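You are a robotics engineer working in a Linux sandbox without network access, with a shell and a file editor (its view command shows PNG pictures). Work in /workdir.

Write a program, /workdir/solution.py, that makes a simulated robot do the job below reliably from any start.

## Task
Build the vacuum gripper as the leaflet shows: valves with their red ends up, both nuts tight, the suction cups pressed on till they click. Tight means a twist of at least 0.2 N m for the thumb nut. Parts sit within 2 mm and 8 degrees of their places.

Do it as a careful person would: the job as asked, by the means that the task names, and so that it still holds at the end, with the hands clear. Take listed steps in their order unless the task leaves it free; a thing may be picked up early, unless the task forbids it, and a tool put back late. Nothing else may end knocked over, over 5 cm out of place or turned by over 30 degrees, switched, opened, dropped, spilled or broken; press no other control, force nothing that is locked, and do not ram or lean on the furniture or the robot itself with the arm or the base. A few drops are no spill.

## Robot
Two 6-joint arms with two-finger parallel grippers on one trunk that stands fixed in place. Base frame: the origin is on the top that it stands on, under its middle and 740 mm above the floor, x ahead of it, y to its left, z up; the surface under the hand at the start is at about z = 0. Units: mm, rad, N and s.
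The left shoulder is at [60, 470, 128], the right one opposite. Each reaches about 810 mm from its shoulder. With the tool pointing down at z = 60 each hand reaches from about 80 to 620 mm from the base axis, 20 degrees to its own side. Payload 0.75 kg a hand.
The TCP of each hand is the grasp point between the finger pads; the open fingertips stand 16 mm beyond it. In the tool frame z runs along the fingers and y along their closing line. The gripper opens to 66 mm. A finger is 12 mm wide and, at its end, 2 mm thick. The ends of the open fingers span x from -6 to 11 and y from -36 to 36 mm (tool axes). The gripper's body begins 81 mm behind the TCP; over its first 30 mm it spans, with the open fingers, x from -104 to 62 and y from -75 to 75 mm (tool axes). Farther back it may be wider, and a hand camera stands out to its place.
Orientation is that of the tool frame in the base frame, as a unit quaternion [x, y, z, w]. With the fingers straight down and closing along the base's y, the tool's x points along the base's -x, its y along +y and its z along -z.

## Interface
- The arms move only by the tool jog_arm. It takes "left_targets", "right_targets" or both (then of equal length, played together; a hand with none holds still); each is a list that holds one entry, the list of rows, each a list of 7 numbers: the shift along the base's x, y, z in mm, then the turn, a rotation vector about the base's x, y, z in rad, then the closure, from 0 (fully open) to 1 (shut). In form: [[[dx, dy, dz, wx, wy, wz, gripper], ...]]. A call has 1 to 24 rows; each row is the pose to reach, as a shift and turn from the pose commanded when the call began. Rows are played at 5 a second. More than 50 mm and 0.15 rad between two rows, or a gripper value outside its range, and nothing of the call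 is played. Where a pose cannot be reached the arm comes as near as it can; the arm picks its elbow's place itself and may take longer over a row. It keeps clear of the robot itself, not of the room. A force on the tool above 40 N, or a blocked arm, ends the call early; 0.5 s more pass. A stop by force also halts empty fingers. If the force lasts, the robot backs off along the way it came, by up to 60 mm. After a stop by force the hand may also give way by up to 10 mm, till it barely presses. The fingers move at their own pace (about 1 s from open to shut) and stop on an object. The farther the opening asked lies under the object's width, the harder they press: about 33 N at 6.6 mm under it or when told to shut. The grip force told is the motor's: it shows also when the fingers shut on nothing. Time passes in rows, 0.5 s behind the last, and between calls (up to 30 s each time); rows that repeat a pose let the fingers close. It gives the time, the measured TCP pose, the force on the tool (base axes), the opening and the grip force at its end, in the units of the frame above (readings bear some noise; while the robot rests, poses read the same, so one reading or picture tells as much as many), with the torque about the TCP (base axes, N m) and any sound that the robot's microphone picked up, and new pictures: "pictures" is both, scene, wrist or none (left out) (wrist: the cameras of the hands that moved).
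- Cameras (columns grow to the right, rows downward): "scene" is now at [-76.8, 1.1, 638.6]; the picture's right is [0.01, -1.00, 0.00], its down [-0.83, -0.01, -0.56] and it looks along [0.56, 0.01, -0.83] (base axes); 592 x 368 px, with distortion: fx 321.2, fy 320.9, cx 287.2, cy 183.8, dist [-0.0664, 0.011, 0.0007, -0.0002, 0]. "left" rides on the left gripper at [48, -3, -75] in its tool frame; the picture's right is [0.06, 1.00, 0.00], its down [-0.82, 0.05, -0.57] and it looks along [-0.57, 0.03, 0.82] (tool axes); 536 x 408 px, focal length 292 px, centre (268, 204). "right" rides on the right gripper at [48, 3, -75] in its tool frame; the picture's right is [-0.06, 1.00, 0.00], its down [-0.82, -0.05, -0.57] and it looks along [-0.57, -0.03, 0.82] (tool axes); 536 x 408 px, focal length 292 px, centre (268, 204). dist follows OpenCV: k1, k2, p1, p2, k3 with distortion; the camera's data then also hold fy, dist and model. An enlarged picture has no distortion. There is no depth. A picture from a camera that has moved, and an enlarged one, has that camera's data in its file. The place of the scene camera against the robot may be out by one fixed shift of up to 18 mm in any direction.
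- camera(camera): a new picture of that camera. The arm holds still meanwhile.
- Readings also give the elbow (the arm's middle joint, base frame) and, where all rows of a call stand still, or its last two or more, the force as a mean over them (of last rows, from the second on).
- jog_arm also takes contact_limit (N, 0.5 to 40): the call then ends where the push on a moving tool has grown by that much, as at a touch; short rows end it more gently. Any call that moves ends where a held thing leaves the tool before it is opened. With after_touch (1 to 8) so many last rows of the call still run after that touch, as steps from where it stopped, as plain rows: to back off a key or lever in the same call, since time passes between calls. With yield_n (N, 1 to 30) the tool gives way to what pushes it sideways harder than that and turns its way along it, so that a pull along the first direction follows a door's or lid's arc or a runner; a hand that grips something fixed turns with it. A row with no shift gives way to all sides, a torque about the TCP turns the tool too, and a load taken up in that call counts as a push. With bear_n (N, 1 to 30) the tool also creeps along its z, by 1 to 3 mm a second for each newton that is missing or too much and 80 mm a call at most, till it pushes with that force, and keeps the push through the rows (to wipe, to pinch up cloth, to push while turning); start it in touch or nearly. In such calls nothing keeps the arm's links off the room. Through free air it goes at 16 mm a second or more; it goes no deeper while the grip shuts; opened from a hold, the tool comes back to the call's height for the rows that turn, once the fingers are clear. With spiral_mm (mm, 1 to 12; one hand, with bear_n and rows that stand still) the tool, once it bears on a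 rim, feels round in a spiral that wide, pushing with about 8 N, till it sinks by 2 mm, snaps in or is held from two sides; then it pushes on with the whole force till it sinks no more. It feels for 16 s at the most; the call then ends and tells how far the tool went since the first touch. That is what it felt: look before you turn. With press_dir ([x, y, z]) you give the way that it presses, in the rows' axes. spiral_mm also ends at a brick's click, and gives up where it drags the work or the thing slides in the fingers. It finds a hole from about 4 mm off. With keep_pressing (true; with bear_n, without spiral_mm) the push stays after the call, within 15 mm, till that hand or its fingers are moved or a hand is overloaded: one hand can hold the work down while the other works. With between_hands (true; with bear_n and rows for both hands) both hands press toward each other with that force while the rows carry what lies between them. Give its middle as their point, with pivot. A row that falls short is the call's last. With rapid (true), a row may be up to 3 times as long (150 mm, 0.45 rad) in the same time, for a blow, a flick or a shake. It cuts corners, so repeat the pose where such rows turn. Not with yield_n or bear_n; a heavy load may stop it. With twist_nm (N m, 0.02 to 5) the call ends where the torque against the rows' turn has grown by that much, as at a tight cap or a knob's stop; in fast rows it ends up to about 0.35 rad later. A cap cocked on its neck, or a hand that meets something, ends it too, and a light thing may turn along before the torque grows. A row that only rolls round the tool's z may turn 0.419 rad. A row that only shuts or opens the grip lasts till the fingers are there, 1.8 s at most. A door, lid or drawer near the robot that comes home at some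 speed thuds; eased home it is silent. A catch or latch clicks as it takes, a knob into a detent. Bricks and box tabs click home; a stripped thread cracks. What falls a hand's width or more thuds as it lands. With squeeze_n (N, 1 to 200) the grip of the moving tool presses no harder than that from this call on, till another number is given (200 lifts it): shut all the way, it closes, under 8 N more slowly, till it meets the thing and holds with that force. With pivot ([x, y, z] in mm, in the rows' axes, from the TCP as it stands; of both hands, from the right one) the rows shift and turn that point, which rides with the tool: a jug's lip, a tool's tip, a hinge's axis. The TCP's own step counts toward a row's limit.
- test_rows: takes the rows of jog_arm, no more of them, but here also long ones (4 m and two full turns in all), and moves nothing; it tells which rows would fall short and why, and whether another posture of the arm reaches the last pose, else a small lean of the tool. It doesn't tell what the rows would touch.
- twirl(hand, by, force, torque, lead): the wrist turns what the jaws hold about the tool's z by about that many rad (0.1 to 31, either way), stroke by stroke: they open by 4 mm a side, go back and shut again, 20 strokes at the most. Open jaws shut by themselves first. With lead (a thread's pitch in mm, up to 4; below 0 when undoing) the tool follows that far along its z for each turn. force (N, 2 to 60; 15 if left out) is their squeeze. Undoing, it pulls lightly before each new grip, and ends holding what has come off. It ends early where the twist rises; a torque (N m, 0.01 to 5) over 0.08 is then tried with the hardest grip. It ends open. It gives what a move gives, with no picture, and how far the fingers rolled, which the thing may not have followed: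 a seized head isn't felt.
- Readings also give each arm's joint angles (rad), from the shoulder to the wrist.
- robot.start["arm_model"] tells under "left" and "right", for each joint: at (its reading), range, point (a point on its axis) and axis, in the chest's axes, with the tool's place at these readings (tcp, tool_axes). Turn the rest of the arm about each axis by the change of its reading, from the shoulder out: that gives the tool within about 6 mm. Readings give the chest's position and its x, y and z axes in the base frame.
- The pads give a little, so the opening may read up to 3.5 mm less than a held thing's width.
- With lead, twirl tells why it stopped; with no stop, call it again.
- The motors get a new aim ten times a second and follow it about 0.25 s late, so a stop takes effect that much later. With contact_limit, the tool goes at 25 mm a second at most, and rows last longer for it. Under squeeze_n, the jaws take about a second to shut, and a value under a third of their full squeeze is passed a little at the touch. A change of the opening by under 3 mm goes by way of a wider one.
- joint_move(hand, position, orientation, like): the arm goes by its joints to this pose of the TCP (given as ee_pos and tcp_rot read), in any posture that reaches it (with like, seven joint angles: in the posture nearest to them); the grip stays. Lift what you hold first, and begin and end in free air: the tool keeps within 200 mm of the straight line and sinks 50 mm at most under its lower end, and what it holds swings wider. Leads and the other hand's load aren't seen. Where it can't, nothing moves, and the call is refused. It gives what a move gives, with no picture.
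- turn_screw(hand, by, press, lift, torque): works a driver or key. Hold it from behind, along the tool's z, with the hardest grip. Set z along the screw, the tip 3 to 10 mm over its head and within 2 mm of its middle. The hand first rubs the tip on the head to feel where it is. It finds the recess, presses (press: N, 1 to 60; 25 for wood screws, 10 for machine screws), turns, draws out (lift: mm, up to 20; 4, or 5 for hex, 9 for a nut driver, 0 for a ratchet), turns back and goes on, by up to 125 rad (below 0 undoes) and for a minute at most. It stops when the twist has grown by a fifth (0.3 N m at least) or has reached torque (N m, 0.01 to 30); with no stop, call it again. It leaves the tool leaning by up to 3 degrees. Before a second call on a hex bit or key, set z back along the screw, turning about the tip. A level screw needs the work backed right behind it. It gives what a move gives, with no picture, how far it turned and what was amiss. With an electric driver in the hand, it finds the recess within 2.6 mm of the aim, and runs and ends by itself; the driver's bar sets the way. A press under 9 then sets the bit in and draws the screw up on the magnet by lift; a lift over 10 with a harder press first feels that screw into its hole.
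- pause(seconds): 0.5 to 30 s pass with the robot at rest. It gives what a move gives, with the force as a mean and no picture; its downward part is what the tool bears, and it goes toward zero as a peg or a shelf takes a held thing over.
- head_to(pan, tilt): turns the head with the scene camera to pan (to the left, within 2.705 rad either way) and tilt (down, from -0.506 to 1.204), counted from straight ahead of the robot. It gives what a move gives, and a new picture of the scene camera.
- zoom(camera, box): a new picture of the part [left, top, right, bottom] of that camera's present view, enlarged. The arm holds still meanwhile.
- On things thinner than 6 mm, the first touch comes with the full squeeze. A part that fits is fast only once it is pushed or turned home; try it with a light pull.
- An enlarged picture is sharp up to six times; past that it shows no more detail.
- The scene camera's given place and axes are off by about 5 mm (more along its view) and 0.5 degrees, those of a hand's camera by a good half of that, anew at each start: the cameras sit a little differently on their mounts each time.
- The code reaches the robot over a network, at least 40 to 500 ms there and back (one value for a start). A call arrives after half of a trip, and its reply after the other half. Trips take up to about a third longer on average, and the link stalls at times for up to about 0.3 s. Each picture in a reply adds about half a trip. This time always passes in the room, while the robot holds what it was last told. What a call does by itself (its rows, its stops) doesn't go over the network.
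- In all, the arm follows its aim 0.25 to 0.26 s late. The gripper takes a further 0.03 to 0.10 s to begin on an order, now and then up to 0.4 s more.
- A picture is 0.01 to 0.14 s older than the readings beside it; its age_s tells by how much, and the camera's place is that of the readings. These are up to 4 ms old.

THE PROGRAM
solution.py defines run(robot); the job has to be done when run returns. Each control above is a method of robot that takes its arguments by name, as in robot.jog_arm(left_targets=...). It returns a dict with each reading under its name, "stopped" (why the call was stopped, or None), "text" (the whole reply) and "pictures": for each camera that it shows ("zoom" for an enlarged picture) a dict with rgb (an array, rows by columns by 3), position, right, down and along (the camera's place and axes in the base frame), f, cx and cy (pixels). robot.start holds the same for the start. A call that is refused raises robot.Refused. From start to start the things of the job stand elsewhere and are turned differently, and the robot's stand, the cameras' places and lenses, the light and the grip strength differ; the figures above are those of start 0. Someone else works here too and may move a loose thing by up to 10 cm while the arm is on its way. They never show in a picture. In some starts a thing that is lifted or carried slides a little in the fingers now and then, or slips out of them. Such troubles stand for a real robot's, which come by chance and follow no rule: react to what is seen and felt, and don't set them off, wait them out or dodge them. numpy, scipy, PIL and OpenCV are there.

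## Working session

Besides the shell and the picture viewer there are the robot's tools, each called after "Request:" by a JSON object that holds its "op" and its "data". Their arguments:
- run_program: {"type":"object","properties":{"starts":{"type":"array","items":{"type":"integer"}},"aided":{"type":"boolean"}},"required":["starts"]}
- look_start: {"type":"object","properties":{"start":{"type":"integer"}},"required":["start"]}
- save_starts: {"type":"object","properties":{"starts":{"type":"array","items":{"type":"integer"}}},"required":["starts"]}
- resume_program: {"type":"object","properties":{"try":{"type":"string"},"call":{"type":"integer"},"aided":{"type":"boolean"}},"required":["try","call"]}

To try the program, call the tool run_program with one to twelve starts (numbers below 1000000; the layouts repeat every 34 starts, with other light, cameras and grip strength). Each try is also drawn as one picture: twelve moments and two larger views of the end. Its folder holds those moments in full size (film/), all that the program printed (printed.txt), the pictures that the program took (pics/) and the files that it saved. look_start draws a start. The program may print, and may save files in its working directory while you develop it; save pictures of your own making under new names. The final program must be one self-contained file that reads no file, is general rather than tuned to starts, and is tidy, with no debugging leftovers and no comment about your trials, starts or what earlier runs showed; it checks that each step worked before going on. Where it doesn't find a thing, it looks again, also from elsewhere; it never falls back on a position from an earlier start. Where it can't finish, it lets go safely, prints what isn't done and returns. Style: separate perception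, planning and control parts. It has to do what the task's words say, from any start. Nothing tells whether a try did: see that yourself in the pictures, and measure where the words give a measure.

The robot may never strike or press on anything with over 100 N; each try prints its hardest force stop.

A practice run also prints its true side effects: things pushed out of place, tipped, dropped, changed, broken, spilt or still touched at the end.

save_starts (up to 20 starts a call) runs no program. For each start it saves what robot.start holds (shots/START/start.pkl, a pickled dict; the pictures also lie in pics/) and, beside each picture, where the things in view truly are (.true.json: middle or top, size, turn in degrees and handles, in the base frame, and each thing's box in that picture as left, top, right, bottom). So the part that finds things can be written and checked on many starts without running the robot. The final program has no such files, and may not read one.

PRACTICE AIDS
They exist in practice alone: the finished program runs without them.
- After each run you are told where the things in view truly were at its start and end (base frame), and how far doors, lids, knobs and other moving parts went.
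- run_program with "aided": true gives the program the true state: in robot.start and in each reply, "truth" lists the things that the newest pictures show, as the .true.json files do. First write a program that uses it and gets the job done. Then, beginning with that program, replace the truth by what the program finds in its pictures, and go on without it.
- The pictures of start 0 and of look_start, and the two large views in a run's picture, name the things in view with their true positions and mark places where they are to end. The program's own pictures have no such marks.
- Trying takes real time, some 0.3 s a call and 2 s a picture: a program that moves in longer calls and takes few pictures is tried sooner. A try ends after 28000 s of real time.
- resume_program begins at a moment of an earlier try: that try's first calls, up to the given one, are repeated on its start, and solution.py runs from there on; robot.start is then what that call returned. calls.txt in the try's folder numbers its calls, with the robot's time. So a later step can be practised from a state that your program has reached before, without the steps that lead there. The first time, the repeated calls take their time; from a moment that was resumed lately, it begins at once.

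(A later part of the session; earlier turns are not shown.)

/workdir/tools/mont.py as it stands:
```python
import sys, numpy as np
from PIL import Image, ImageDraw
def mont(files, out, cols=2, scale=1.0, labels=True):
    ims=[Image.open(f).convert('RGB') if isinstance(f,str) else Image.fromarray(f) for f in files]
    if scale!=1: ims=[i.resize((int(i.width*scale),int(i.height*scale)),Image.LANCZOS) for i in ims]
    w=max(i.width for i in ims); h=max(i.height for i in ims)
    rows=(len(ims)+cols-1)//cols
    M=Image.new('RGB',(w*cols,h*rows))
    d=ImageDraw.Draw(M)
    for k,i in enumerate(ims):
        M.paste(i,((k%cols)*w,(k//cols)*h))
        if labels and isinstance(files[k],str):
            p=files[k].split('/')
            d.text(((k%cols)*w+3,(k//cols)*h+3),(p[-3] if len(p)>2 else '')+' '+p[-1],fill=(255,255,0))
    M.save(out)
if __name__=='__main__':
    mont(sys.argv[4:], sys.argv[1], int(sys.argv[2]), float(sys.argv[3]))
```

```bash
cd /workdir && cat src/b2_parts.py src/b3_layout.py src/c1_vision.py
```

```text
# A part's frame has its origin in the middle of its underside. The housing's x points from the
# filter's pocket to the ejector's, and its y to the air fitting.
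LENGTH, WIDTH = 240.0, 120.0
RIM_LEVEL, FLOOR_LEVEL, POCKET_LEVEL, STUD_LEVEL = 30.0, 16.0, 6.0, 47.0
GASKET_THICKNESS, PLATE_THICKNESS, STAND_HEIGHT = 3.0, 6.0, 14.0
CORNER_PORTS = [(x, y) for x in (-68, 68) for y in (-32, 32)]
MIDDLE_PORTS = [(0, -32), (0, 32)]
PORTS = CORNER_PORTS + MIDDLE_PORTS
STUDS = [(-105, 0), (105, 0)]
FILTER_POCKET, EJECTOR_POCKET = (-38, 0), (38, 0)


def housing_shape():
    loops = [rectangle(0, 0, z, LENGTH, WIDTH) for z in (0, RIM_LEVEL)]
    loops += [rectangle(0, 0, z, 182.2, 104.2) for z in (FLOOR_LEVEL, RIM_LEVEL)]
    loops += [ring(*port, FLOOR_LEVEL, 8.0) for port in PORTS]
    loops += [ring(*FILTER_POCKET, FLOOR_LEVEL, 13.05),
              rectangle(*EJECTOR_POCKET, FLOOR_LEVEL, 19.3, 33.2)]
    bulk = [block(0, 0, LENGTH, WIDTH, 0, FLOOR_LEVEL), block(38, 70, 16, 20, 6, 24)]
    bulk += [block(x, 0, 28.9, WIDTH, 0, RIM_LEVEL) for x in (-105.55, 105.55)]
    bulk += [block(0, y, LENGTH, 7.9, 0, RIM_LEVEL) for y in (-56.05, 56.05)]
    bulk += [turned([(4, RIM_LEVEL), (4, STUD_LEVEL)], *stud, 12) for stud in STUDS]
    return Shape(loops=loops, bulk=bulk, spacing=3.0)


def gasket_shape():
    top = GASKET_THICKNESS
    loops = [rectangle(0, 0, top, LENGTH, WIDTH)] + [ring(*port, top, 9.0) for port in PORTS]
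    loops += [ring(*stud, top, 4.75) for stud in STUDS]
    loops += [rectangle(x, 0, top, 46, 36) for x in (-33, 33)]
    bulk = [block(0, y, LENGTH, 42, 0, top) for y in (-39, 39)]
    bulk += [block(x, 0, width, 36, 0, top) for x, width in ((-88, 64), (0, 20), (88, 64))]
    return Shape(loops=loops, bulk=bulk, spacing=3.0)


def plate_shape():
    top = PLATE_THICKNESS
    solids = [np.r_[block(0, 0, 20.5, 16.5, top, top + 18),
                    block(0, 0, 22, 16.5, top + 0.7, top + 17.3),
                    block(0, 0, 20.5, 18, top + 0.7, top + 17.3)]]
    for ports, base, radius in ((CORNER_PORTS, 9.5, 5.1), (MIDDLE_PORTS, 8.0, 3.5)):
        hexagon = turned([(base, top), (base, top + 3)], count=6)[:, [1, 0, 2]]
        nipple = [(radius, top + 3), (radius, top + 10.4), (radius - 1.8, top + 12.2)]
        for x, y in ports:
            solids += [hexagon + (x, y, 0), turned(nipple, x, y, 12)]
    loops = [rectangle(0, 0, top, LENGTH, WIDTH)] + [ring(*stud, top, 4.8) for stud in STUDS]
    return Shape(solids, loops, [block(0, 0, LENGTH, WIDTH, 0, top)], spacing=3.0)


def stand_shape():
    """The board with two rails on which the gasket and the plate are laid out."""
    bulk = [block(0, 0, 200, 100, 0, 3)] + [block(x, 0, 10, 100, 3, STAND_HEIGHT) for x in (-88, 88)]
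    return Shape(loops=[corners[4:] for corners in bulk], bulk=bulk, spacing=3.0)


def cup_shape(lip, bellows, collar, height, folds, hollow):
    solids = [turned([(collar, height - 10), (lip, height - 1), (lip - 1, height)])]
    solids += [turned([(bellows - 3, z - 2.5), (bellows, z - 0.5), (bellows, z + 0.5),
                       (bellows - 3, z + 2.5)]) for z in folds]
    solids += [turned([(collar, 0), (collar, height - 10)], count=16)]
    return Shape(solids, holes=[ring(0, 0, height - hollow, 2.45)])


def ejector_shape():
    body = np.r_[rectangle(0, 0, 0, 15.4, 29.4), block(0, 0, 18, 32, 1.3, 22)]
    return Shape([body], holes=[ring(0, y, 22, 4.2) for y in (-8.3, 8.3)])


def discs(radius, low, high, ys=(0,)):
    return Shape([turned([(radius, low), (radius, high)], 0, y, 16) for y in ys])


@dataclass
class Marker:
    """An end of a part that has a colour of its own, and the body that hides it from behind."""
    colour: str
    shape: Shape
    body: Shape

    def is_behind(self, eye):
        marker, body = (abs(eye[2] - shape.corners[:, 2].mean()) for shape in (self.shape, self.body))
        return body < marker


@dataclass(eq=False)
class Kind:
    """A kind of part, how it looks and how it is held."""
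    name: str
    shape: Shape
    height: float
    colour: str = None
    marker: Marker = None
    tint: tuple = None          # weights of red, green and blue that set it off from the bench
    grain: float = 0.4          # how far its edges stray from the model, in pixels
    widths: tuple = ()          # between the fingers, closing along its x and along its y
    grip_depth: float = 10.0    # how far the fingertips reach below its top
    squeeze: float = 200.0      # N
    lying: float = np.pi / 2    # how far it leans when it lies on its side
    waist: float = None         # the height at which it is taken when it lies
    is_round: bool = True
    has_thin_rim: bool = False  # held by it, it can tip toward a finger


WARM, COLD, DARK = (0.5, 0, -0.5), (-0.5, 0, 0.5), (-0.33, -0.33, -0.33)
HOUSING = Kind("housing", housing_shape(), RIM_LEVEL, is_round=False)
STAND = Kind("stand", stand_shape(), STAND_HEIGHT, "wood", is_round=False)
GASKET = Kind("gasket", gasket_shape(), GASKET_THICKNESS, "green", widths=(20,), grip_depth=9,
              squeeze=15, is_round=False, has_thin_rim=True)
PLATE = Kind("cup plate", plate_shape(), 24, "yellow", widths=(22, 18), grip_depth=14,
             is_round=False)
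EJECTOR = Kind("ejector", ejector_shape(), 22, "orange",
               Marker("dark", discs(4.2, 21.5, 22, (-8.3, 8.3)), ejector_shape()),
               WARM, widths=(18, 32), waist=13, is_round=False)
FILTER = Kind("filter", Shape([turned([(11.4, 0), (12.4, 1), (12.4, 20.3), (10.7, 22)])]), 22,
              "pale", Marker("white", discs(12, 19.5, 22), discs(12.4, 0, 18.5)), (1, 0, -0.8),
              widths=(24.8,), waist=13)
VALVE = Kind("valve", Shape([turned([(6, 0), (7.4, 1.4), (7.4, 21.6), (7, 22)])],
                            holes=[ring(0, 0, 22, 2.3)]),
             22, "red or olive", Marker("red", discs(7.4, 18.5, 22), discs(7.4, 0, 18.5)), WARM,
             widths=(14.8,), waist=13)
NUT = Kind("thumb nut", Shape([turned([(12.5, 8), (13.5, 9), (13.5, 18.5), (12, 20)]),
                               turned([(8.5, 0), (8.5, 8)], count=16)]),
           20, "black", Marker("brass", discs(8.5, 0, 8), discs(13.5, 8, 20)), DARK, grain=1.5,
           widths=(27,), grip_depth=12, waist=14)
LARGE_CUP = Kind("large cup", cup_shape(20.9, 15.9, 10, 36, (15.5, 23.5), 7.5), 36, "blue",
                 tint=COLD, widths=(41.8,), grip_depth=6.5, lying=1.3, waist=35, has_thin_rim=True)
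SMALL_CUP = Kind("small cup", cup_shape(15.8, 12, 8, 32, (15, 21.6), 6), 32, "yellow",
                 tint=WARM, widths=(31.6,), grip_depth=6.5, lying=1.33, waist=31, has_thin_rim=True)
SMALL_KINDS = (EJECTOR, FILTER, VALVE, NUT, LARGE_CUP, SMALL_CUP)


@dataclass(eq=False)
class Seat:
    """A part's place in the housing's frame. It first meets the assembly `entry` above that."""
    kind: Kind
    pose: np.ndarray
    entry: float


PLATE_LEVEL = RIM_LEVEL + GASKET_THICKNESS
PLATE_TOP = PLATE_LEVEL + PLATE_THICKNESS

# The seats in the order of the leaflet's steps.
SEATS = [Seat(kind, upright(x, y, z), entry) for kind, places, z, entry in (
    (EJECTOR, [EJECTOR_POCKET], POCKET_LEVEL, FLOOR_LEVEL - POCKET_LEVEL),
    (FILTER, [FILTER_POCKET], POCKET_LEVEL, FLOOR_LEVEL - POCKET_LEVEL),
    (VALVE, PORTS, POCKET_LEVEL, FLOOR_LEVEL - POCKET_LEVEL),
    (GASKET, [(0, 0)], RIM_LEVEL, STUD_LEVEL - RIM_LEVEL),
    (PLATE, [(0, 0)], PLATE_LEVEL, STUD_LEVEL - PLATE_LEVEL),
    (NUT, STUDS, PLATE_TOP, STUD_LEVEL - PLATE_TOP),
    (LARGE_CUP, CORNER_PORTS, PLATE_TOP + 3, 9.0),
    (SMALL_CUP, MIDDLE_PORTS, PLATE_TOP + 3, 9.0)) for x, y in places]


@dataclass(eq=False)
class Part:
    """A part, where it was last seen and how surely."""
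    kind: Kind
    pose: np.ndarray
    score: float = 1.0
    seen_closely: bool = False

    @property
    def middle(self):
        return carry(self.pose, (0, 0, self.kind.height / 2))

    @property
    def rest(self):
        lean = lean_of(self.pose)
        return "upright" if lean < 0.7 else "lying" if lean < 2.3 else "upside down"

    @property
    def is_astray(self):
        """Whether it does anything but stand on the bench, or a large one on its stand."""
        return lean_of(self.pose) > 0.15 or self.pose[2, 3] > (5 if self.kind in SMALL_KINDS else 22)

    def is_near(self, other):
        return self.kind is other.kind and length((self.middle - other.middle)[:2]) < 12


COLLISION = 100.0   # the cost of touching something


class Obstacles:
    """The bodies that a hand has to keep off."""
    ENOUGH = 20.0

    def __init__(self, shapes, parts):
        self.bodies = [(solid, np.eye(4)) for shape in shapes for solid in shape.solids]
        self.bodies += [(solid, inverse(part.pose)) for part in parts
                        for solid in part.kind.shape.solids]
        self.middles = [(solid.middle - to_body[:3, 3]) @ to_body[:3, :3]
                        for solid, to_body in self.bodies]

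    def gaps(self, points):
        """How far the points stay from the bench and from each body that is near."""
        gaps = [points[:, 2].min() + 3]
        low, high = points.min(axis=0), points.max(axis=0)
        for (solid, to_body), middle in zip(self.bodies, self.middles):
            reach = solid.radius + self.ENOUGH
            if (middle > low - reach).all() and (middle < high + reach).all():
                near = points[np.square(points - middle).sum(axis=1) < reach ** 2]
                if len(near):
                    gaps.append(solid.distance(carry(to_body, near)).min())
        return np.minimum(gaps, self.ENOUGH)

    def crowding(self, points):
        gaps = self.gaps(points)
        return float(0.03 * (self.ENOUGH - gaps).sum() + 0.6 * np.maximum(6 - gaps, 0).sum()
                     + COLLISION * (gaps.min() < 0.3))

    def distances(self, points):
        return np.min([solid.distance(carry(to_body, points)) for solid, to_body in self.bodies],
                      axis=0)


class Layout:
    """What is known to be where."""

    def __init__(self, trunk):
        self.trunk = trunk
        self.furniture, self.stands, self.loose = [], [], []
        self.assembly = None    # the housing's pose
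        self.filled = []        # the seats that hold their parts

    @property
    def built(self):
        if self.assembly is None:
            return []
        return [Part(HOUSING, self.assembly)] + [Part(seat.kind, self.assembly @ seat.pose)
                                                 for seat in self.filled]

    @property
    def top(self):
        """The uppermost of housing, gasket and plate in the assembly, as a seat."""
        layers = [seat for seat in self.filled if seat.kind not in SMALL_KINDS]
        return layers[-1] if layers else Seat(HOUSING, np.eye(4), 0.0)

    @property
    def exposed(self):
        """The small parts that show on top of the assembly."""
        seats = itertools.takewhile(lambda seat: seat.kind in SMALL_KINDS, reversed(self.filled))
        return [Part(seat.kind, self.assembly @ seat.pose) for seat in seats]

    def open_seats(self, kind=None):
        return [seat for seat in SEATS if seat not in self.filled and kind in (None, seat.kind)]

    def obstacles(self, but=None):
        stands = self.stands if but is None or but.kind in SMALL_KINDS else []
        return Obstacles([self.trunk] + self.furniture + stands,
                         [part for part in self.loose + self.built if part is not but])

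    def levels_under(self, point, kind):
        """The heights at which a part of the kind can rest over a point."""
        column = np.array([(point[0], point[1], z) for z in np.arange(0.5, 50)])
        large = [part for part in self.loose + self.built if part.kind not in SMALL_KINDS]
        inside = Obstacles([self.trunk] + self.stands, large).distances(column) < 0
        levels = [column[inside, 2].max() + 0.5 if inside.any() else 0.0]
        for seat in self.open_seats(kind):
            place = (self.assembly @ seat.pose)[:3, 3]
            if length(place[:2] - point[:2]) < 5:
                levels += [place[2], place[2] + seat.entry]
        return levels


# ======================================================================================
# Perception
# ======================================================================================

BENCH_TONE = np.array([-0.18, 0.12])

# Tests on the logarithms of red over green, blue over green, and brightness over the bench's.
COLOURS = {
    "red": lambda r, b, v: (r > 0.45) & (b > -0.5),
    "red or olive": lambda r, b, v: ((r > 0.3) & (b > -0.5)) | (
        (r > -0.15) & (r < 0.16) & (b < -0.15) & (b > -1.1) & (v < -0.2)),
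    "orange": lambda r, b, v: (r > 0.36) & (b < -0.45) & (r < 0.8),
    "yellow": lambda r, b, v: (r < 0.4) & (b < -0.65),
    "brass": lambda r, b, v: (r < 0.35) & (b < -0.5) & (b > -0.95),
    "green": lambda r, b, v: (r < -0.35) & (b < -0.12),
    "blue": lambda r, b, v: (r < -0.3) & (b > 0.33),
    "wood": lambda r, b, v: (r > 0.12) & (r < 0.4) & (b < -0.2) & (b > -0.65),
    "pale": lambda r, b, v: (r - b > -0.17) & (r - b < 0.25) & (v > -0.6),
    "white": lambda r, b, v: (r - b > -0.17) & (r - b < 0.25) & (v > 0.03),
    "black": lambda r, b, v: (v < -0.8) & (r - b > -0.26) & (r - b < 0.3) & (abs(r) < 0.3),
    "dark": lambda r, b, v: v < -0.7,
    "bench": lambda r, b, v: (abs(r + 0.19) < 0.11) & (abs(b - 0.13) < 0.1) & (v > -0.6),
}


def tones_of(rgb):
    """Logarithms of red over green, of blue over green and of the green itself."""
    red, green, blue = cv2.split(np.log(rgb + 4))
    return red - green, blue - green, green


class Picture:
    """An undistorted picture with its camera's pose as the robot reads it.
    `tone` is the bench's colour in this camera; without it, the picture has to show mostly bench.
    """

    def __init__(self, data, tone=None):
        self.rgb = np.asarray(data["rgb"], np.uint8)
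        self.f = float(data["f"])
        self.centre = np.array([data["cx"], data["cy"]], float)
        self.size = np.array(self.rgb.shape[1::-1])
        axes = np.array([data["right"], data["down"], data["along"]], float).T
        self.read_pose = pose_of(data["position"], Rotation.from_matrix(axes).as_matrix())
        self.pose = self.read_pose
        self.covered = np.zeros(self.rgb.shape[:2], np.uint8)
        self.smooth = cv2.GaussianBlur(self.rgb.astype(np.float32), (0, 0), 0.9)
        self.tone = self._commonest_tone() if tone is None else tone
        self.shades = self._shades()

    def _commonest_tone(self):
        r, b, green = tones_of(self.smooth[::3, ::3])
        tones = np.dstack([r, b])[(green > np.log(75)) & (b > r) & (r > -0.35) & (b < 0.3)]
        counts, rs, bs = np.histogram2d(*tones.T, np.arange(-0.4, 0.4, 0.02))
        row, column = cv2.minMaxLoc(cv2.GaussianBlur(counts, (0, 0), 1.0))[3][::-1]
        near = abs(tones - (rs[row] + 0.01, bs[column] + 0.01)).max(axis=1) < 0.05
        return np.median(tones[near], axis=0)

    def _shades(self):
        """What the colour tests take, with the camera's cast and exposure taken out."""
        r, b, green = tones_of(self.smooth)
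        bench = (np.hypot(r - self.tone[0], b - self.tone[1]) < 0.05) & (green > np.log(75))
        level = np.median(green[bench]) if bench.mean() > 0.08 else np.log(145)
        r, b = (tone + float(cast) for tone, cast in zip((r, b), BENCH_TONE - self.tone))
        return r, b, np.maximum(np.maximum(r, b), 0) + green - float(level + BENCH_TONE[1])

    def colour(self, name):
        return COLOURS[name](*self.shades).astype(np.uint8)

    def view_of(self, pose):
        return inverse(self.pose) @ pose

    def cover(self, shape, pose, margin=2):
        """Leaves out of all later searches what the shape hides."""
        self.covered = self.covered | self.mask_of(shape, self.view_of(pose), margin)

    def project(self, local):
        return self.centre + self.f * local[..., :2] / np.maximum(local[..., 2:], 1.0)

    def pixel(self, points):
        return self.project(carry(inverse(self.pose), points))

    def on_level(self, pixels, z):
        """Where the rays through the pixels meet the height z."""
        flat = (np.asarray(pixels, float) - self.centre) / self.f
        rays = np.concatenate([flat, np.ones_like(flat[..., :1])], axis=-1) @ self.pose[:3, :3].T
        return self.pose[:3, 3] + rays * (z - self.pose[2, 3]) / np.minimum(rays[..., 2:], -0.05)

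    def mask_of(self, shape, view, margin=0):
        """The pixels that a shape with the pose `view` in the camera's frame takes up."""
        mask = np.zeros_like(self.covered)
        for solid in shape.solids:
            corners = ahead_of(carry(view, solid.corners), 10.0)
            if not len(corners):
                continue
            hull = cv2.convexHull(self.project(corners).astype(np.int32))
            cv2.fillConvexPoly(mask, hull, 1)
            if margin:
                cv2.polylines(mask, [hull], True, 1, 2 * int(margin))
        return mask

    def shows(self, pixels, border=3):
        inside = ((pixels > border) & (pixels < self.size - border)).all(axis=-1)
        index = pixels.astype(int).clip(0, self.size - 1)
        return inside & (self.covered[index[..., 1], index[..., 0]] == 0)

    def sample(self, image, pixels):
        at = (pixels - 0.5).astype(np.float32)
        return cv2.remap(image, at[..., 0], at[..., 1], cv2.INTER_LINEAR,
                         borderMode=cv2.BORDER_REPLICATE)

    def contrast(self, tint):
        """The picture as one weighted sum of its colours, or whole if no tint is given."""
        return self.smooth if tint is None else self.smooth @ np.float32(tint)


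@dataclass
class Fit:
    """A shape's pose in a camera's frame, and how well the picture bears it out."""
    view: np.ndarray
    matched: int
    visible: int
    information: np.ndarray

    @property
    def share(self):
        return self.matched / max(self.visible, 1)

    @property
    def merit(self):
        return self.matched * self.share


def projected_contour(picture, shape, view):
    points, tangents = shape.contour(view)
    pixels = picture.project(carry(view, points))
    direction = unit(picture.project(carry(view, points + 0.1 * tangents)) - pixels)
    return points, pixels, np.c_[direction[:, 1], -direction[:, 0]]


def nearest_edges(picture, image, pixels, normals, reach):
    """Offset along each normal to the clearest edge within reach, and its strength.
    In a one-channel image only edges that fall along the normal count."""
    steps = np.arange(-reach - 1, reach + 1.01, 0.5)
    line = pixels[:, None] + steps[:, None] * normals[:, None]
    aside = 1.5 * np.c_[-normals[:, 1], normals[:, 0]][:, None]
    profile = sum(picture.sample(image, line + k * aside) for k in (-1, 0, 1)) / 3
    slope = profile[:, :-2] - profile[:, 2:]
    if slope.ndim == 3:
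        slope = 100 * np.linalg.norm(slope, axis=2) / (np.median(profile.mean(2), 1)[:, None] + 20)
    steps = steps[1:-1]
    peak = (slope[:, 1:-1] >= slope[:, :-2]) & (slope[:, 1:-1] >= slope[:, 2:])
    favour = np.exp(-0.8 * (steps[1:-1] / reach) ** 2)
    best = np.where(peak, slope[:, 1:-1] * favour, -1).argmax(axis=1)
    rows = np.arange(len(best))
    before, at, after = (slope[rows, best + k] for k in range(3))
    fine = np.clip(0.5 * (before - after) / np.minimum(before - 2 * at + after, -1e-6), -1, 1)
    return steps[best + 1] + 0.5 * fine, np.where(peak[rows, best], at, 0)


def fit_shape(picture, shape, view, spread, reach, tint=None, grain=0.4, frame=None):
    """Moves a shape from the pose `view` until its contour lies on the picture's edges, which
    may be `reach` pixels away. `spread` says how far it may shift along, and turn about, the
    axes of `frame` or else its own."""
    image, prior = picture.contrast(tint), view
    own = np.eye(4) if frame is None else inverse(picture.view_of(frame)) @ view
    stiffness = motion_map(own) / np.array(spread)[:, None]
    stiffness = stiffness.T @ stiffness
    fit = Fit(view, 0, 0, stiffness)
    for span in np.geomspace(reach, 2.0, 8):
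        points, pixels, normals = projected_contour(picture, shape, view)
        shown = picture.shows(pixels)
        if shown.sum() < 8:
            return Fit(view, 0, int(shown.sum()), stiffness)
        points, pixels, normals = points[shown], pixels[shown], normals[shown]
        offsets, strength = nearest_edges(picture, image, pixels, normals, span)
        usable = (strength > 2.0) & picture.shows(pixels + offsets[:, None] * normals)
        local = carry(view, points)
        pull = np.c_[normals, -(normals * local[:, :2]).sum(1) / local[:, 2]] / local[:, 2:]
        pull = picture.f * pull @ view[:3, :3]
        jacobian = np.c_[pull, np.cross(points, pull)]
        away = difference(inverse(prior) @ view, np.eye(4))
        scale = max(span / 4, grain)
        step = np.zeros(6)
        for width in (3 * scale, 2 * scale, scale, scale):
            weight = usable / (1 + ((offsets - jacobian @ step) / width) ** 2) / (3 * scale) ** 2
            information = jacobian.T @ (jacobian * weight[:, None]) + stiffness
            step = np.linalg.solve(information, jacobian.T @ (weight * offsets) - stiffness @ away)
        view = view @ pose_of(step[:3], step[3:])
        matched = usable & (abs(offsets - jacobian @ step) < 2 * grain)
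        fit = Fit(view, int(matched.sum()), len(points), information)
    return fit
```

```bash
cd /workdir && cat src/a_geometry.py src/b1_robot.py src/c3_calibration.py; cat build.sh tools/harness.py tools/exp_full.py tools/off.py tools/ed.py tools/lg.sh
```

```text
"""Builds the vacuum gripper of the leaflet with two arms.

The file has four parts: geometry and part models, perception, planning and control.
Lengths are in mm and angles in rad; a pose is a 4 x 4 matrix.
"""
import copy
import itertools
from dataclasses import dataclass
from functools import cached_property, partial

import cv2
import numpy as np
from scipy.optimize import least_squares, linear_sum_assignment
from scipy.spatial import ConvexHull
from scipy.spatial.transform import Rotation

cv2.setNumThreads(1)

# ======================================================================================
# Geometry
# ======================================================================================

UP = np.array([0.0, 0.0, 1.0])


def pose_of(position=(0, 0, 0), turn=(0, 0, 0)):
    """Pose from a position and either a rotation vector or a rotation matrix."""
    turn = np.asarray(turn, float)
    pose = np.eye(4)
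    pose[:3, :3] = turn if turn.ndim == 2 else cv2.Rodrigues(turn)[0]
    pose[:3, 3] = position
    return pose


def about_z(angle):
    c, s = np.cos(angle), np.sin(angle)
    return np.array([[c, -s, 0], [s, c, 0], [0, 0, 1]])


def about_y(angle):
    c, s = np.cos(angle), np.sin(angle)
    return np.array([[c, 0, s], [0, 1, 0], [-s, 0, c]])


def upright(x, y, z=0.0, yaw=0.0):
    return pose_of((x, y, z), (0, 0, yaw))


def inverse(pose):
    return pose_of(-pose[:3, 3] @ pose[:3, :3], pose[:3, :3].T)


def carry(pose, points):
    return np.asarray(points, float) @ pose[:3, :3].T + pose[:3, 3]


def shifted(pose, shift):
    return pose_of(shift) @ pose


def turn_about(point, turn):
    return pose_of(point, turn) @ pose_of(-np.asarray(point, float))


def turn_vector(matrix):
    return Rotation.from_matrix(matrix[:3, :3]).as_rotvec()


def difference(pose, origin):
    """Shift and turn, in the common frame, that lead from origin to pose."""
    return np.r_[pose[:3, 3] - origin[:3, 3], turn_vector(pose[:3, :3] @ origin[:3, :3].T)]


def motion_map(pose):
    """Takes a small shift and turn of a body, in its own frame, into the frame of its pose."""
    turn, lever = pose[:3, :3], np.cross(np.eye(3), pose[:3, 3])
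    return np.block([[turn, lever @ turn], [np.zeros((3, 3)), turn]])


def yaw_of(pose):
    return float(np.arctan2(pose[1, 0], pose[0, 0]))


def lean_of(pose):
    return float(np.arccos(np.clip(pose[2, 2], -1, 1)))


def levelled(pose, z=0.0):
    return upright(pose[0, 3], pose[1, 3], z, yaw_of(pose))


def between(start, end, share):
    change = share * difference(end, start)
    return pose_of(start[:3, 3] + change[:3], pose_of(turn=change[3:])[:3, :3] @ start[:3, :3])


def wrap(angle, period=2 * np.pi):
    return (angle + period / 2) % period - period / 2


def unit(vectors):
    return vectors / np.maximum(np.linalg.norm(vectors, axis=-1, keepdims=True), 1e-9)


def length(vector):
    return float(np.linalg.norm(vector))


def ring(x, y, z, radius, count=32):
    angle = np.arange(count) * 2 * np.pi / count
    return np.c_[x + radius * np.cos(angle), y + radius * np.sin(angle), np.full(count, z)]


def rectangle(x, y, z, width, depth):
    corners = ((-1, -1), (1, -1), (1, 1), (-1, 1))
    return np.array([(x + i * width / 2, y + j * depth / 2, z) for i, j in corners])


def block(x, y, width, depth, low, high):
    return np.r_[rectangle(x, y, low, width, depth), rectangle(x, y, high, width, depth)]


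def turned(profile, x=0.0, y=0.0, count=32):
    """Corners of a convex body of revolution with the given (radius, height) profile."""
    return np.concatenate([ring(x, y, z, radius, count) for radius, z in profile])


def ahead_of(corners, z):
    """Corners of the piece of a convex body that lies beyond z."""
    front, back = corners[corners[:, 2] > z], corners[corners[:, 2] <= z, None]
    cuts = back + (front - back) * (z - back[..., 2:]) / (front - back)[..., 2:]
    return np.r_[front, cuts.reshape(-1, 3)]


def along_loop(corners, spacing):
    """Evenly spaced points on a closed polygon, and the polygon's direction at each."""
    sides = np.roll(corners, -1, axis=0) - corners
    ends = np.cumsum(np.linalg.norm(sides, axis=1))
    count = max(12, int(ends[-1] / spacing))
    way = (np.arange(count) + 0.5) * ends[-1] / count
    side = np.searchsorted(ends, way)
    direction = unit(sides[side])
    return corners[side] + sides[side] - direction * (ends[side] - way)[:, None], direction


class Solid:
    """A convex body, given by its corners."""

    def __init__(self, corners):
        self.corners = np.asarray(corners, float)
        self.middle = self.corners.mean(axis=0)
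        self.radius = np.linalg.norm(self.corners - self.middle, axis=1).max()

    @cached_property
    def planes(self):
        return np.unique(ConvexHull(self.corners).equations.round(4), axis=0)

    def distance(self, points):
        """Signed distance of the points from the body; a little short beside its edges."""
        return (points @ self.planes[:, :3].T + self.planes[:, 3]).max(axis=1)

    def hides(self, points, eye, margin):
        """Which points the body, grown by the margin, hides from the eye."""
        sight = unit(points - eye)
        hidden = np.linalg.norm(np.cross(sight, self.middle - eye), axis=1) < self.radius + 1
        start = points[hidden] @ self.planes[:, :3].T + self.planes[:, 3] - margin
        rate = (eye - points[hidden]) @ self.planes[:, :3].T
        crossing = -start / np.where(abs(rate) < 1e-9, 1e-9, rate)
        enter = np.where(rate < -1e-9, crossing, 0).max(axis=1)
        leave = np.where(rate < -1e-9, 1, crossing).min(axis=1)
        hidden[hidden] = np.maximum(enter, 0) < np.minimum(leave, 1)
        return hidden


class Shape:
    """A body as a camera sees it.

    Its contour is the joint outline of the convex `solids` and the closed edges in `loops`.
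    The convex `bulk` gives no contour, but hides what lies behind it. `holes` are the edges
    of dark holes that show from above.
    """

    def __init__(self, solids=(), loops=(), bulk=(), holes=(), spacing=1.0):
        self.outlined = [Solid(corners) for corners in solids]
        self.solids = self.outlined + [Solid(corners) for corners in bulk]
        self.spacing = spacing
        self.edges = [along_loop(loop, spacing) for loop in loops]
        self.holes = [along_loop(loop, spacing) for loop in holes]
        self.corners = np.concatenate([solid.corners for solid in self.solids])

    def distance(self, points):
        return np.min([solid.distance(points) for solid in self.solids], axis=0)

    def contour(self, view):
        """Points and directions of the contour, if the body has the pose `view` in the
        camera's frame. An outline runs clockwise in the picture."""
        eye = inverse(view)[:3, 3]
        pieces = self.edges + [self._outline(solid, view, eye) for solid in self.outlined]
        points, tangents = (np.concatenate(column) for column in zip(*pieces))
        seen = carry(view, points)[:, 2] > 10
        for solid in self.solids:
            seen &= ~solid.hides(points, eye, -0.3)
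        pieces = [(points[seen], tangents[seen])]
        pieces += [hole for hole in self.holes if unit(eye - hole[0][0])[2] > 0.5]
        return tuple(np.concatenate(column) for column in zip(*pieces))

    def _outline(self, solid, view, eye):
        local = carry(view, solid.corners)
        flat = (1000 * local[:, :2] / np.maximum(local[:, 2:], 1)).astype(np.float32)
        hull = cv2.convexHull(flat, returnPoints=False)[:, 0]
        points, tangents = along_loop(solid.corners[hull], self.spacing)
        free = np.ones(len(points), bool)
        for other in self.outlined:
            if other is not solid and length(other.middle - solid.middle) < 25:
                free &= ~other.hides(2 * points - eye, eye, 0.1)
        return points[free], tangents[free]


# ======================================================================================
# Models of the robot and of the parts
# ======================================================================================

JOINTS = [0, 1, 3, 4, 5, 6]


class Kinematics:
    """An arm of waist, shoulder, elbow and a three-axis wrist, as its motors read it.
    With all joints at zero it points straight up; the rolls count anticlockwise."""

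    def __init__(self, model, tcp):
        points = np.array(model["point"], float)[JOINTS] + tcp - model["tcp"]
        axes = np.array(model["axis"], float)[JOINTS]
        self.shoulder, elbow, wrist = points[1], points[2], points[4]
        self.upper, self.fore = length(elbow - self.shoulder), length(wrist - elbow)
        self.hand = length(tcp - wrist)
        self.signs = np.sign([axes[0, 2], 1, 1, axes[3] @ (wrist - elbow), 1,
                              axes[5] @ (tcp - wrist)])
        self.limits = np.sort(np.array(model["range"])[JOINTS] * self.signs[:, None])
        joints = self.from_reading(model["at"])
        upper = about_z(-joints[0]) @ (elbow - self.shoulder)
        self.bend = np.arctan2(upper[0], upper[2]) - joints[1]

    def from_reading(self, reading):
        return np.array(reading, float)[JOINTS] * self.signs

    def links(self, joints):
        """The tool's pose, and each joint's axis and a point on it."""
        waist = about_z(joints[0])
        elbow = self.shoulder + self.upper * waist @ about_y(joints[1] + self.bend)[:, 2]
        forearm = waist @ about_y(joints[1] + joints[2]) @ about_z(joints[3])
        wrist = elbow + self.fore * forearm[:, 2]
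        hand = forearm @ about_y(joints[4]) @ about_z(joints[5])
        axes = np.array([UP, waist[:, 1], waist[:, 1], forearm[:, 2], forearm[:, 1], hand[:, 2]])
        points = np.array([self.shoulder, self.shoulder, elbow, wrist, wrist, wrist])
        return pose_of(wrist + self.hand * hand[:, 2], hand), axes, points

    def forward(self, joints):
        return self.links(joints)[0]

    def jacobian(self, joints):
        pose, axes, points = self.links(joints)
        return np.r_[np.cross(axes, pose[:3, 3] - points).T, axes.T]

    def weight_torques(self, joints):
        """What the arm's own weight puts on each joint, in N m."""
        pose, axes, points = self.links(joints)
        masses = ((0.4 * points[1] + 0.6 * points[2], 0.8, 2),
                  (0.5 * points[2] + 0.5 * points[4], 0.7, 4),
                  (0.5 * points[4] + 0.5 * pose[:3, 3] - 8 * pose[:3, 0], 0.9, 6))
        levers = sum(mass * (place - points) * (np.arange(6) < borne_by)[:, None]
                     for place, mass, borne_by in masses)
        return 9.81e-3 * (axes[:, 1] * levers[:, 0] - axes[:, 0] * levers[:, 1])

    def solve(self, pose):
        """The joints for a pose, with the elbow up and the wrist bent down; None if too far."""
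        reach = pose[:3, 3] - self.hand * pose[:3, 2] - self.shoulder
        cosine = (reach @ reach - self.upper ** 2 - self.fore ** 2) / (2 * self.upper * self.fore)
        if abs(cosine) > 1:
            return None
        fold = np.arccos(cosine)
        waist = np.arctan2(reach[1], reach[0])
        rise = np.arctan2(np.hypot(*reach[:2]), reach[2]) - np.arctan2(
            self.fore * np.sin(fold), self.upper + self.fore * cosine)
        rest = (about_z(waist) @ about_y(rise + fold)).T @ pose[:3, :3]
        return np.array([waist, rise - self.bend, fold + self.bend,
                         np.arctan2(rest[1, 2], rest[0, 2]), np.arccos(np.clip(rest[2, 2], -1, 1)),
                         np.arctan2(rest[2, 1], -rest[2, 0])])


FINGERTIP = 16.0
PAD_MIDDLE = 2.5        # along the tool's x
FULL_OPENING = 66.0


def finger_corners(side, opening, sections):
    """Corners of a finger from (z, x from, x to, inner y, outer y) sections, in tool axes."""
    return np.array([(x, side * (opening / 2 + y), z) for z, *span in sections
                     for x in span[:2] for y in span[2:]])


def finger_ends(opening):
    sections = ((FINGERTIP, -1.7, 8.3, 0, 1.8), (-30, -18.7, 15.3, 4.8, 27.2))
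    return [finger_corners(side, opening, sections) for side in (-1, 1)]


def whole_fingers(opening):
    sections = ((FINGERTIP, -1.7, 8.3, 0, 1.8), (-30, -18.7, 15.3, 0, 27.2),
                (-45, -25, 22, 0, 50), (-81, -38, 23, 0, 50))
    return [finger_corners(side, opening, sections) for side in (-1, 1)]


HAND_BODY = (block(-5, 0, 66, 150, -111, -81), block(-66, 0, 76, 50, -111, -81),
             block(-95, 0, 90, 50, -180, -100), block(0, 0, 90, 90, -200, -111),
             block(45, 0, 34, 34, -111, -72))


def trunk_shape(shoulders):
    """The post that bears the head, and the feet of the arms."""
    bulk = [turned([(49, 0), (49, 45)], count=12), turned([(42, 45), (31, 105)], count=12),
            np.r_[ring(0, 0, 105, 19, 12), ring(-105, 0, 500, 19, 12)]]
    for x, y, _ in shoulders:
        bulk += [turned([(105, 0), (105, 20)], x, y, 8), turned([(70, 0), (70, 170)], x, y, 12),
                 block(x - 130, y, 150, 130, 0, 80)]
    return Shape(bulk=bulk)


class ArmModel:
    """Where the hand and its camera truly are at given joint readings.

    `errors` holds, in units of their likely size, the joints' offsets, their give under the
    arm's weight, and the shift and turn of the camera on its mount.
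    """
    LIKELY = np.r_[[0.03] * 6, 0.003, 0.003, 0.02, 0.02, [3.0] * 3, [0.005] * 3]

    def __init__(self, kinematics, read_mount):
        self.kinematics = kinematics
        self.read_mount = read_mount
        self.errors = np.zeros(len(self.LIKELY))
        self.fingers_at = None

    def joint_errors(self, joints):
        errors = self.errors * self.LIKELY
        return errors[:6] + np.r_[0, errors[6:10], 0] * self.kinematics.weight_torques(joints)

    @property
    def mount(self):
        """The camera's pose on the last link."""
        errors = (self.errors * self.LIKELY)[10:]
        return pose_of(self.read_mount[:3, 3] + errors[:3],
                       pose_of(turn=errors[3:])[:3, :3] @ self.read_mount[:3, :3])

    @property
    def finger_shift(self):
        """The grasp point on the last link, as the camera shows it."""
        return np.zeros(3) if self.fingers_at is None else carry(self.mount, self.fingers_at)

    def last_link(self, joints):
        return self.kinematics.forward(joints + self.joint_errors(joints))

    def camera(self, joints):
        return self.last_link(joints) @ self.mount

    def tool(self, joints):
        return self.last_link(joints) @ pose_of(self.finger_shift)

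    def joints_for(self, tool):
        """The readings at which the tool has the given pose; None if it is out of reach."""
        true = self.kinematics.solve(tool @ pose_of(-self.finger_shift))
        return None if true is None else true - self.joint_errors(true - self.joint_errors(true))


def find_fingers(picture, model, opening):
    """Where the grasp point lies in the hand camera's frame; None if the fingers are unclear."""
    view = inverse(model.mount) @ pose_of(model.finger_shift)
    shape = Shape(finger_ends(opening))
    picture = copy.copy(picture)
    picture.covered = np.zeros_like(picture.covered)
    picture.covered[int(picture.project(carry(view, (0, 0, -18)))[1]):] = 1
    spread = np.array([5, 5, 5, 1e-4, 1e-4, 1e-4])
    for reach in (8, 4):
        fit = fit_shape(picture, shape, view, spread, reach, DARK, 0.6)
        view = fit.view
    return view[:3, 3] if fit.share > 0.4 else None


def whitening(fit, camera):
    """Weights for the shift and turn by which a camera pose misses the one that a fit gives."""
    to_camera = motion_map(shifted(camera @ fit.view, -camera[:3, 3]))
    scatter = to_camera @ np.linalg.inv(fit.information) @ to_camera.T
    return np.linalg.cholesky(np.linalg.inv(scatter + np.diag([0.4] * 3 + [0.002] * 3) ** 2)).T


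def calibrate(models, sightings, housing):
    """Sets the arms' errors from sightings (model, joints, fit) of the housing, and gives the
    housing's pose. `housing` is where the scene camera puts it."""
    weights = [whitening(fit, model.camera(joints)) for model, joints, fit in sightings]

    def housing_at(values):
        return upright(*(housing[:2, 3] + 12 * values[:2]), 0, yaw_of(housing) + 0.02 * values[2])

    def misses(values):
        for model, errors in zip(models, np.split(values[3:], len(models))):
            model.errors = errors
        pose = housing_at(values)
        return np.concatenate([values] + [
            weight @ difference(model.camera(joints), pose @ inverse(fit.view))
            for (model, joints, fit), weight in zip(sightings, weights)])

    start = np.concatenate([np.zeros(3)] + [model.errors for model in models])
    values = least_squares(misses, start, loss="soft_l1", f_scale=3.0, max_nfev=12).x
    misses(values)
    return housing_at(values)
#!/bin/bash
# dev build: src + harness + lib + exp.py
cd /workdir; cat src/*.py tools/harness.py ${1:-exp.py} > solution.py; python -m py_compile solution.py


# ---- development harness
import os, pickle, time, traceback
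np.set_printoptions(precision=2, suppress=True, linewidth=220)
LOG = open("log.txt", "w")
NOW = {"t": 0.0, "calls": 0, "truth": None, "pics": 0}


def trace(*what):
    print("%6.1f #%d" % (NOW["t"], NOW["calls"]), *[round(x, 2) if isinstance(x, float) else x for x in what], file=LOG, flush=True)


def show(name, picture, *things):
    im = picture.rgb.copy()
    for k, (shape, view) in enumerate(things):
        _, px, _ = projected_contour(picture, shape, view)
        for (u, v), ok in zip(px, picture.shows(px)):
            if ok:
                im[int(v), int(u)] = [(255, 255, 0), (0, 255, 0), (255, 0, 255)][k % 3]
    cv2.imwrite("o_%04d_%s.jpg" % (NOW["calls"], name.replace(" ", "_")), im[..., ::-1], [cv2.IMWRITE_JPEG_QUALITY, 92])


class Counting:
    def __init__(self, robot):
        self._robot, self.start, self.Refused = robot, robot.start, robot.Refused

    def __getattr__(self, name):
        def call(**kw):
            r = getattr(self._robot, name)(**kw)
            NOW["calls"] += 1
            NOW["t"] = r.get("time_s", NOW["t"])
            NOW["truth"] = r.get("truth", NOW["truth"])
            extra = [l for l in r["text"].split("\n") if not l.startswith(("stops so far", "left_", "right_", "time_s", "chest", "head pan", "left joints", "right joints"))]
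            if name not in ("camera", "zoom") and (extra or r["stopped"]):
                trace("   [%s]" % name, r["stopped"], " | ".join(extra)[:400])
            return r
        return call


Picture.__getstate__ = lambda s: {k: v for k, v in s.__dict__.items() if k not in ("rgb", "smooth", "shades", "covered")}
Picture.__copy__ = lambda s: (lambda p: (p.__dict__.update(s.__dict__), p)[1])(Picture.__new__(Picture))


class Saver(pickle.Pickler):
    def persistent_id(self, o):
        if isinstance(o, Counting): return "robot"
        if isinstance(o, Kind): return "kind:" + o.name
        if isinstance(o, Seat) and o in SEATS: return "seat:%d" % SEATS.index(o)
        if isinstance(o, type) and o.__name__ in globals() and globals()[o.__name__] is o and o.__module__ == Part.__module__: return "class:" + o.__name__


def checkpoint(obj):
    with open("state_%d.pkl" % NOW["calls"], "wb") as f:
        Saver(f).dump((obj, NOW["calls"]))


def restore(path, robot):
    class Loader(pickle.Unpickler):
        def persistent_load(self, p):
            if p == "robot": return robot
            if p.startswith("seat:"): return SEATS[int(p[5:])]
            if p.startswith("class:"): return globals()[p[6:]]
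            return next(k for k in globals().values() if isinstance(k, Kind) and k.name == p[5:])
    obj, NOW["calls"] = Loader(open(path, "rb")).load()
    return obj


def truth_near(part):
    c = part.middle
    t = min(NOW["truth"] or [], key=lambda t: length(np.array(t["centre"]) - c), default=None)
    return None if t is None else (t["name"][:9], (np.array(t["centre"]) - c).round(1).tolist(), t["tilt"])


def run(robot):
    job = Assembler(Counting(robot))
    try:
        job.run()
    except Exception:
        trace("CRASH", traceback.format_exc())
        raise
    trace("END", job.undone(), "cpu", time.process_time())
import os; os.chdir('/workdir')
exec(open('tools/dev.py').read())
os.chdir('/tmp'); exec(open('/workdir/tools/harness.py').read()); os.chdir('/workdir')
trace=lambda *a:print(*a); SHOWN=[]
def show(name,p,*things):
    im=p.rgb.copy()
    for k,(sh,v) in enumerate(things): overlay(p,sh,v,[(255,255,0),(0,255,0),(255,0,255)][k%3],im)
    SHOWN.append(im)
def pics_by_call(run):
    calls=[l.split() for l in open(f'runs/{run}/calls.txt')]
    calls=[int(c[0]) for c in calls if c[-1] in('camera','zoom','head_to')]
    fs=sorted([f for f in glob.glob(f'runs/{run}/pics/*.png') if not os.path.basename(f).startswith('000')],key=lambda f:int(os.path.basename(f).split('_')[0]))
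    return dict(zip(calls[::-1],fs[::-1]))
def state_before(run,call):
    n=max(k for k in (int(f.split('_')[-1][:-4]) for f in glob.glob(f'runs/{run}/state_*.pkl')) if k<call)
    return restore(f'runs/{run}/state_{n}.pkl',None)
def hand_picture(run,call,job=None,opening=None):
    job=job or state_before(run,call); f=pics_by_call(run)[call]; arm=job.cell.arms[f.split('_')[-1][:-4]]
    p=Picture(data(f),load(f'runs/{run}/pics/000_{arm.name}.png').tone); m=arm.model; arm.joints=m.kinematics.solve(p.read_pose@inverse(m.read_mount)); p.pose=m.camera(arm.joints)
    p.cover(Shape(whole_fingers((opening or arm.opening)+1)),arm.tool,4)
    return job,arm,p
def scene_picture(run,call,job=None):
    job=job or state_before(run,call); p=Picture(data(pics_by_call(run)[call]),load(f'runs/{run}/pics/001_scene.png').tone); p.pose=job.cell.scene_correction@p.read_pose
    return job,p
D=np.array([1,1,1,57,57,57])
def survey_picture(run,call):
    job=restore(f'runs/{run}/state_{call}.pkl',None); P=pics_by_call(run); tone=load(f'runs/{run}/pics/001_scene.png').tone
    job.layout.trunk=trunk_shape([a.kinematics.shoulder for a in job.cell.arms.values()])
    return job,job.cell._placed(stitched([Picture(data(P[c]),tone) for c in range(call-3,call+1)]))
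def first_call(run): return min(int(f.split('_')[-1][:-4]) for f in glob.glob(f'runs/{run}/state_*.pkl'))
def sub(p, old, new, n=1):
    p='/workdir/src/'+p; s=open(p).read(); assert s.count(old)>=1, (p, old); open(p,'w').write(s.replace(old,new) if n==0 else s.replace(old,new,n))
def btw(p, a, b, new):
    p='/workdir/src/'+p; s=open(p).read(); i=s.index(a); j=s.index(b,i) if b else len(s); open(p,'w').write(s[:i]+new+s[j:])
#!/bin/bash
# lg.sh run from to [grep -v pattern]
awk -v a=$2 -v b=$3 '{n=substr($2,2)+0} n>=a && n<=b' /workdir/runs/$1/log.txt | grep -v "${4:-lower\|back \|forth\|assembly\|refined\|pull \|in seat}" | sed 's/^ *[0-9.]* //; s/  */ /g' | cut -c1-${5:-170}
```

```bash
cd /workdir && tools/lg.sh 026_start4 120 260 | head -60; ls runs/026_start4/ | tr '\n' ' ' | cut -c1-2500
```

```text
#121 gripped 13.3 [ 0.27 0.15 -0.06]
#121 DELIVER valve seat [265. -25. 6.] lean 0 tool 0 1
#123 held valve [ 0.25 -0.05 -2.07] [ 0. -0.91 0. ] 33 43
#134 seated True ('check val', [1.8, -2.9, 0.0], 0)
#134 FETCH valve left tilt 0 14.8 7.0 upright [456. 147. 11.] seat [68. 32.]
#137 seen [-1.92 -4.23 0.16 0.04 -0.03 0. ] upright 0.72
#142 gripped 13.6 [-1.28 -0.27 0.09]
#142 DELIVER valve seat [129. -17. 6.] lean 0 tool 0 1
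#144 held valve
#145 [jog_arm] stopped in row 2 (left hand): the held thing left the tool; the commanded pose is now the measured one stopped in row 2 (left hand): the held thing left th
#145 SETBACK the left arm was stopped: stopped in row 2 (left hand): the held thing left the tool; the commanded pose is now the measured one [('check valve', [133.0, 6.0
#145 LOST valve [128.78 -20.2 56.25]
#151 survey gas98 cup98 val85 val85 val83 thu79 thu77 lar98 lar97 lar92 lar90 sma79 sma76 0 4
#151 FETCH valve left tilt 0 14.8 7.0 upright [356. 248. 11.] seat [-68. -32.]
#153 seen [-2.44 -3.65 0.04 0.03 -0.01 -0.01] upright 0.66
#158 gripped 13.6 [-1.01 0.26 -0.11]
#158 DELIVER valve seat [269. 40. 6.] lean 0 tool 0 1
#160 held valve [ 1.3 0.04 -4.15] [ 0.01 -1.66 -0. ] 34 42
#168 seated True ('check val', [3.0, -1.6, 0.0], 0)
#168 FETCH valve left tilt 24 14.8 7.0 upright [354. 118. 11.] seat [ 68. -32.]
#170 seen [-1.51 -2.99 0.57 0.01 -0.01 0. ] upright 0.95
#175 gripped 13.6 [0.47 1.51 0.32]
#175 DELIVER valve seat [132. 45. 6.] lean 0 tool 24 1
#177 held valve [ 1.34 0.33 -1.83] [-0.01 -6.97 -0.01] 66 77
#177 DELIVER valve seat [133. 46. 6.] lean 0 tool 31 2
#179 held valve [-0.48 -0.22 0.93] [ 0.01 -0.01 0.01] 68 78
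#193 seated True ('check val', [1.9, -0.0, 0.0], 0)
#193 FETCH valve left tilt 0 14.8 7.0 upright [455. 265. 11.] seat [68. 32.]
#195 seen [-2.18 -4.78 0.54 0.05 0. -0. ] upright 0.73
#201 gripped 13.6 [-0.22 0.42 -0.03]
#201 DELIVER valve seat [130. -18. 6.] lean 0 tool 0 1
#203 held valve [ 2.3 0.13 -3.73] [-0.02 -2.1 0. ] 30 43
#211 seated True ('check val', [1.9, -1.1, 0.0], 0)
#257 SETBACK a valve is nowhere to be seen [('check valve', [132.0, 6.0, 24.0], 90)]
calls.txt film film.png log.txt o_0033_survey.jpg o_0035_sight_ejector.jpg o_0041_assembly.jpg o_0041_held_ejector.jpg o_0049_seated_ejector.jpg o_0051_sight_filter.jpg o_0057_assembly.jpg o_0057_held_filter.jpg o_0059_assembly.jpg o_0059_held_filter.jpg o_0061_held_filter.jpg o_0070_sight_filter.jpg o_0075_assembly.jpg o_0075_held_filter.jpg o_0086_seated_filter.jpg o_0088_sight_valve.jpg o_0099_assembly.jpg o_0099_held_valve.jpg o_0101_assembly.jpg o_0101_held_valve.jpg o_0113_seated_valve.jpg o_0116_sight_valve.jpg o_0123_assembly.jpg o_0123_held_valve.jpg o_0134_seated_valve.jpg o_0137_sight_valve.jpg o_0144_assembly.jpg o_0144_held_valve.jpg o_0151_survey.jpg o_0153_sight_valve.jpg o_0160_assembly.jpg o_0160_held_valve.jpg o_0168_seated_valve.jpg o_0170_sight_valve.jpg o_0177_assembly.jpg o_0177_held_valve.jpg o_0179_assembly.jpg o_0179_held_valve.jpg o_0193_seated_valve.jpg o_0195_sight_valve.jpg o_0203_assembly.jpg o_0203_held_valve.jpg o_0211_seated_valve.jpg o_0262_survey.jpg o_0278_missing_valve.jpg o_0278_sight_valve.jpg o_0283_survey.jpg o_0329_survey.jpg o_0365_missing_valve.jpg o_0365_sight_valve.jpg o_0370_survey.jpg o_0416_survey.jpg o_0462_survey.jpg o_0488_missing_valve.jpg o_0488_sight_valve.jpg o_0493_survey.jpg pics printed.txt solution.py state_113.pkl state_121.pkl state_134.pkl state_142.pkl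 state_145.pkl state_151.pkl state_158.pkl state_168.pkl state_175.pkl state_177.pkl state_193.pkl state_201.pkl state_211.pkl state_257.pkl state_262.pkl state_275.pkl state_278.pkl state_283.pkl state_323.pkl state_329.pkl state_33.pkl state_362.pkl state_365.pkl state_370.pkl state_39.pkl state_410.pkl state_416.pkl state_456.pkl state_462.pkl state_485.pkl state_488.pkl state_49.pkl state_493.pkl state_536.pkl state_55.pkl state_57.pkl state_59.pkl state_68.pkl state_73.pkl state_86.pkl state_97.pkl state_99.pkl 
```

```bash
cd /workdir && tools/lg.sh 026_start10 150 290 | head -70; cat tools/dev.py
```

```text
#150 held valve [-0.06 -0.03 -0.52] [ 0.03 -1.48 0. ] 37 46
#160 seated True ('check val', [-1.5, 1.2, 0.0], 0)
#160 FETCH valve left tilt 0 14.8 7.0 upright [440. 227. 11.] seat [ 0. -32.]
#162 seen [-0.22 -1.44 -0.59 0.02 -0.02 0. ] upright 0.68
#170 gripped 13.7 [1.13 1.12 0.26]
#170 DELIVER valve seat [200. 74. 6.] lean 0 tool 0 1
#172 held valve [ 1.23 0.03 -0.44] [ 0. -0.76 -0. ] 41 51
#182 seated True ('check val', [-0.8, -0.3, 0.0], 0)
#199 SETBACK a valve isn't where it was seen [('check valve', [448.0, 85.0, 8.0], 90)]
#204 stand [191.03 94.53] [ 271.44 -234.85 -0.08] 159 235
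#204 survey gas98 cup98 val(lying)41 thu78 thu77 lar92 lar91 lar90 lar89 sma79 sma69 1 4
#206 FETCH valve left tilt 90 22 7.0 lying [450. 84. 5.] seat [68. 32.]
#208 seen [-1.23 -1.11 -1.25 -0.06 -0.01 0.81] lying 0.97
#216 gripped 21.1 [-0.09 -0.3 0.34]
#216 DELIVER valve bench [ 80. -78. 7.] lean 90 tool 0 1
#218 held valve [-0.03 0. -1.59] [0. 0.08 0. ] 36 36
#229 FETCH valve left tilt 90 22 7.0 lying [ 89. -71. 4.] seat [68. 32.]
#232 SETBACK a valve isn't where it was seen [('check valve', [88.0, -72.0, 8.0], 90)]
#237 stand [191.19 94.6 ] [ 271.45 -234.84 -0.08] 163 235
#237 survey gas98 cup97 thu78 thu78 lar93 lar91 lar89 lar89 sma79 sma68 1 4
#271 SETBACK a valve isn't where it was seen [('check valve', [88.0, -72.0, 8.0], 90)]
#276 stand [190.95 94.53] [ 271.42 -234.84 -0.04] 160 235
#276 survey gas98 cup97 thu77 thu76 lar93 lar91 lar90 lar89 sma79 sma69 1 4
import sys,json,pickle,glob,time; sys.path.insert(0,'tools')
exec(''.join(open(f).read() for f in sorted(glob.glob('src/*.py'))))
trace=lambda *a:0; show=lambda *a:0
from PIL import Image
from mont import mont
np.set_printoptions(precision=2,suppress=True,linewidth=200)
def data(f):
    d=json.load(open(f.replace('.png','.json'))); d['rgb']=np.array(Image.open(f).convert('RGB')); return d
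def load(f): return Picture(data(f))
def overlay(p,shape,view,col=(255,255,0),im=None,r=0):
    im=p.rgb.copy() if im is None else im
    _,px,n=projected_contour(p,shape,view)
    for (u,v),ok in zip(px,p.shows(px)):
        if ok: cv2.circle(im,(int(u),int(v)),r,col,-1)
    return im
def true_pose(t):
    y=np.radians(t['yaw']); P=upright(*t['centre'][:2],t['foot_top_z'][0],y)
    return P@pose_of((0,-10,0)) if t['name']=='gripper housing' else P
```

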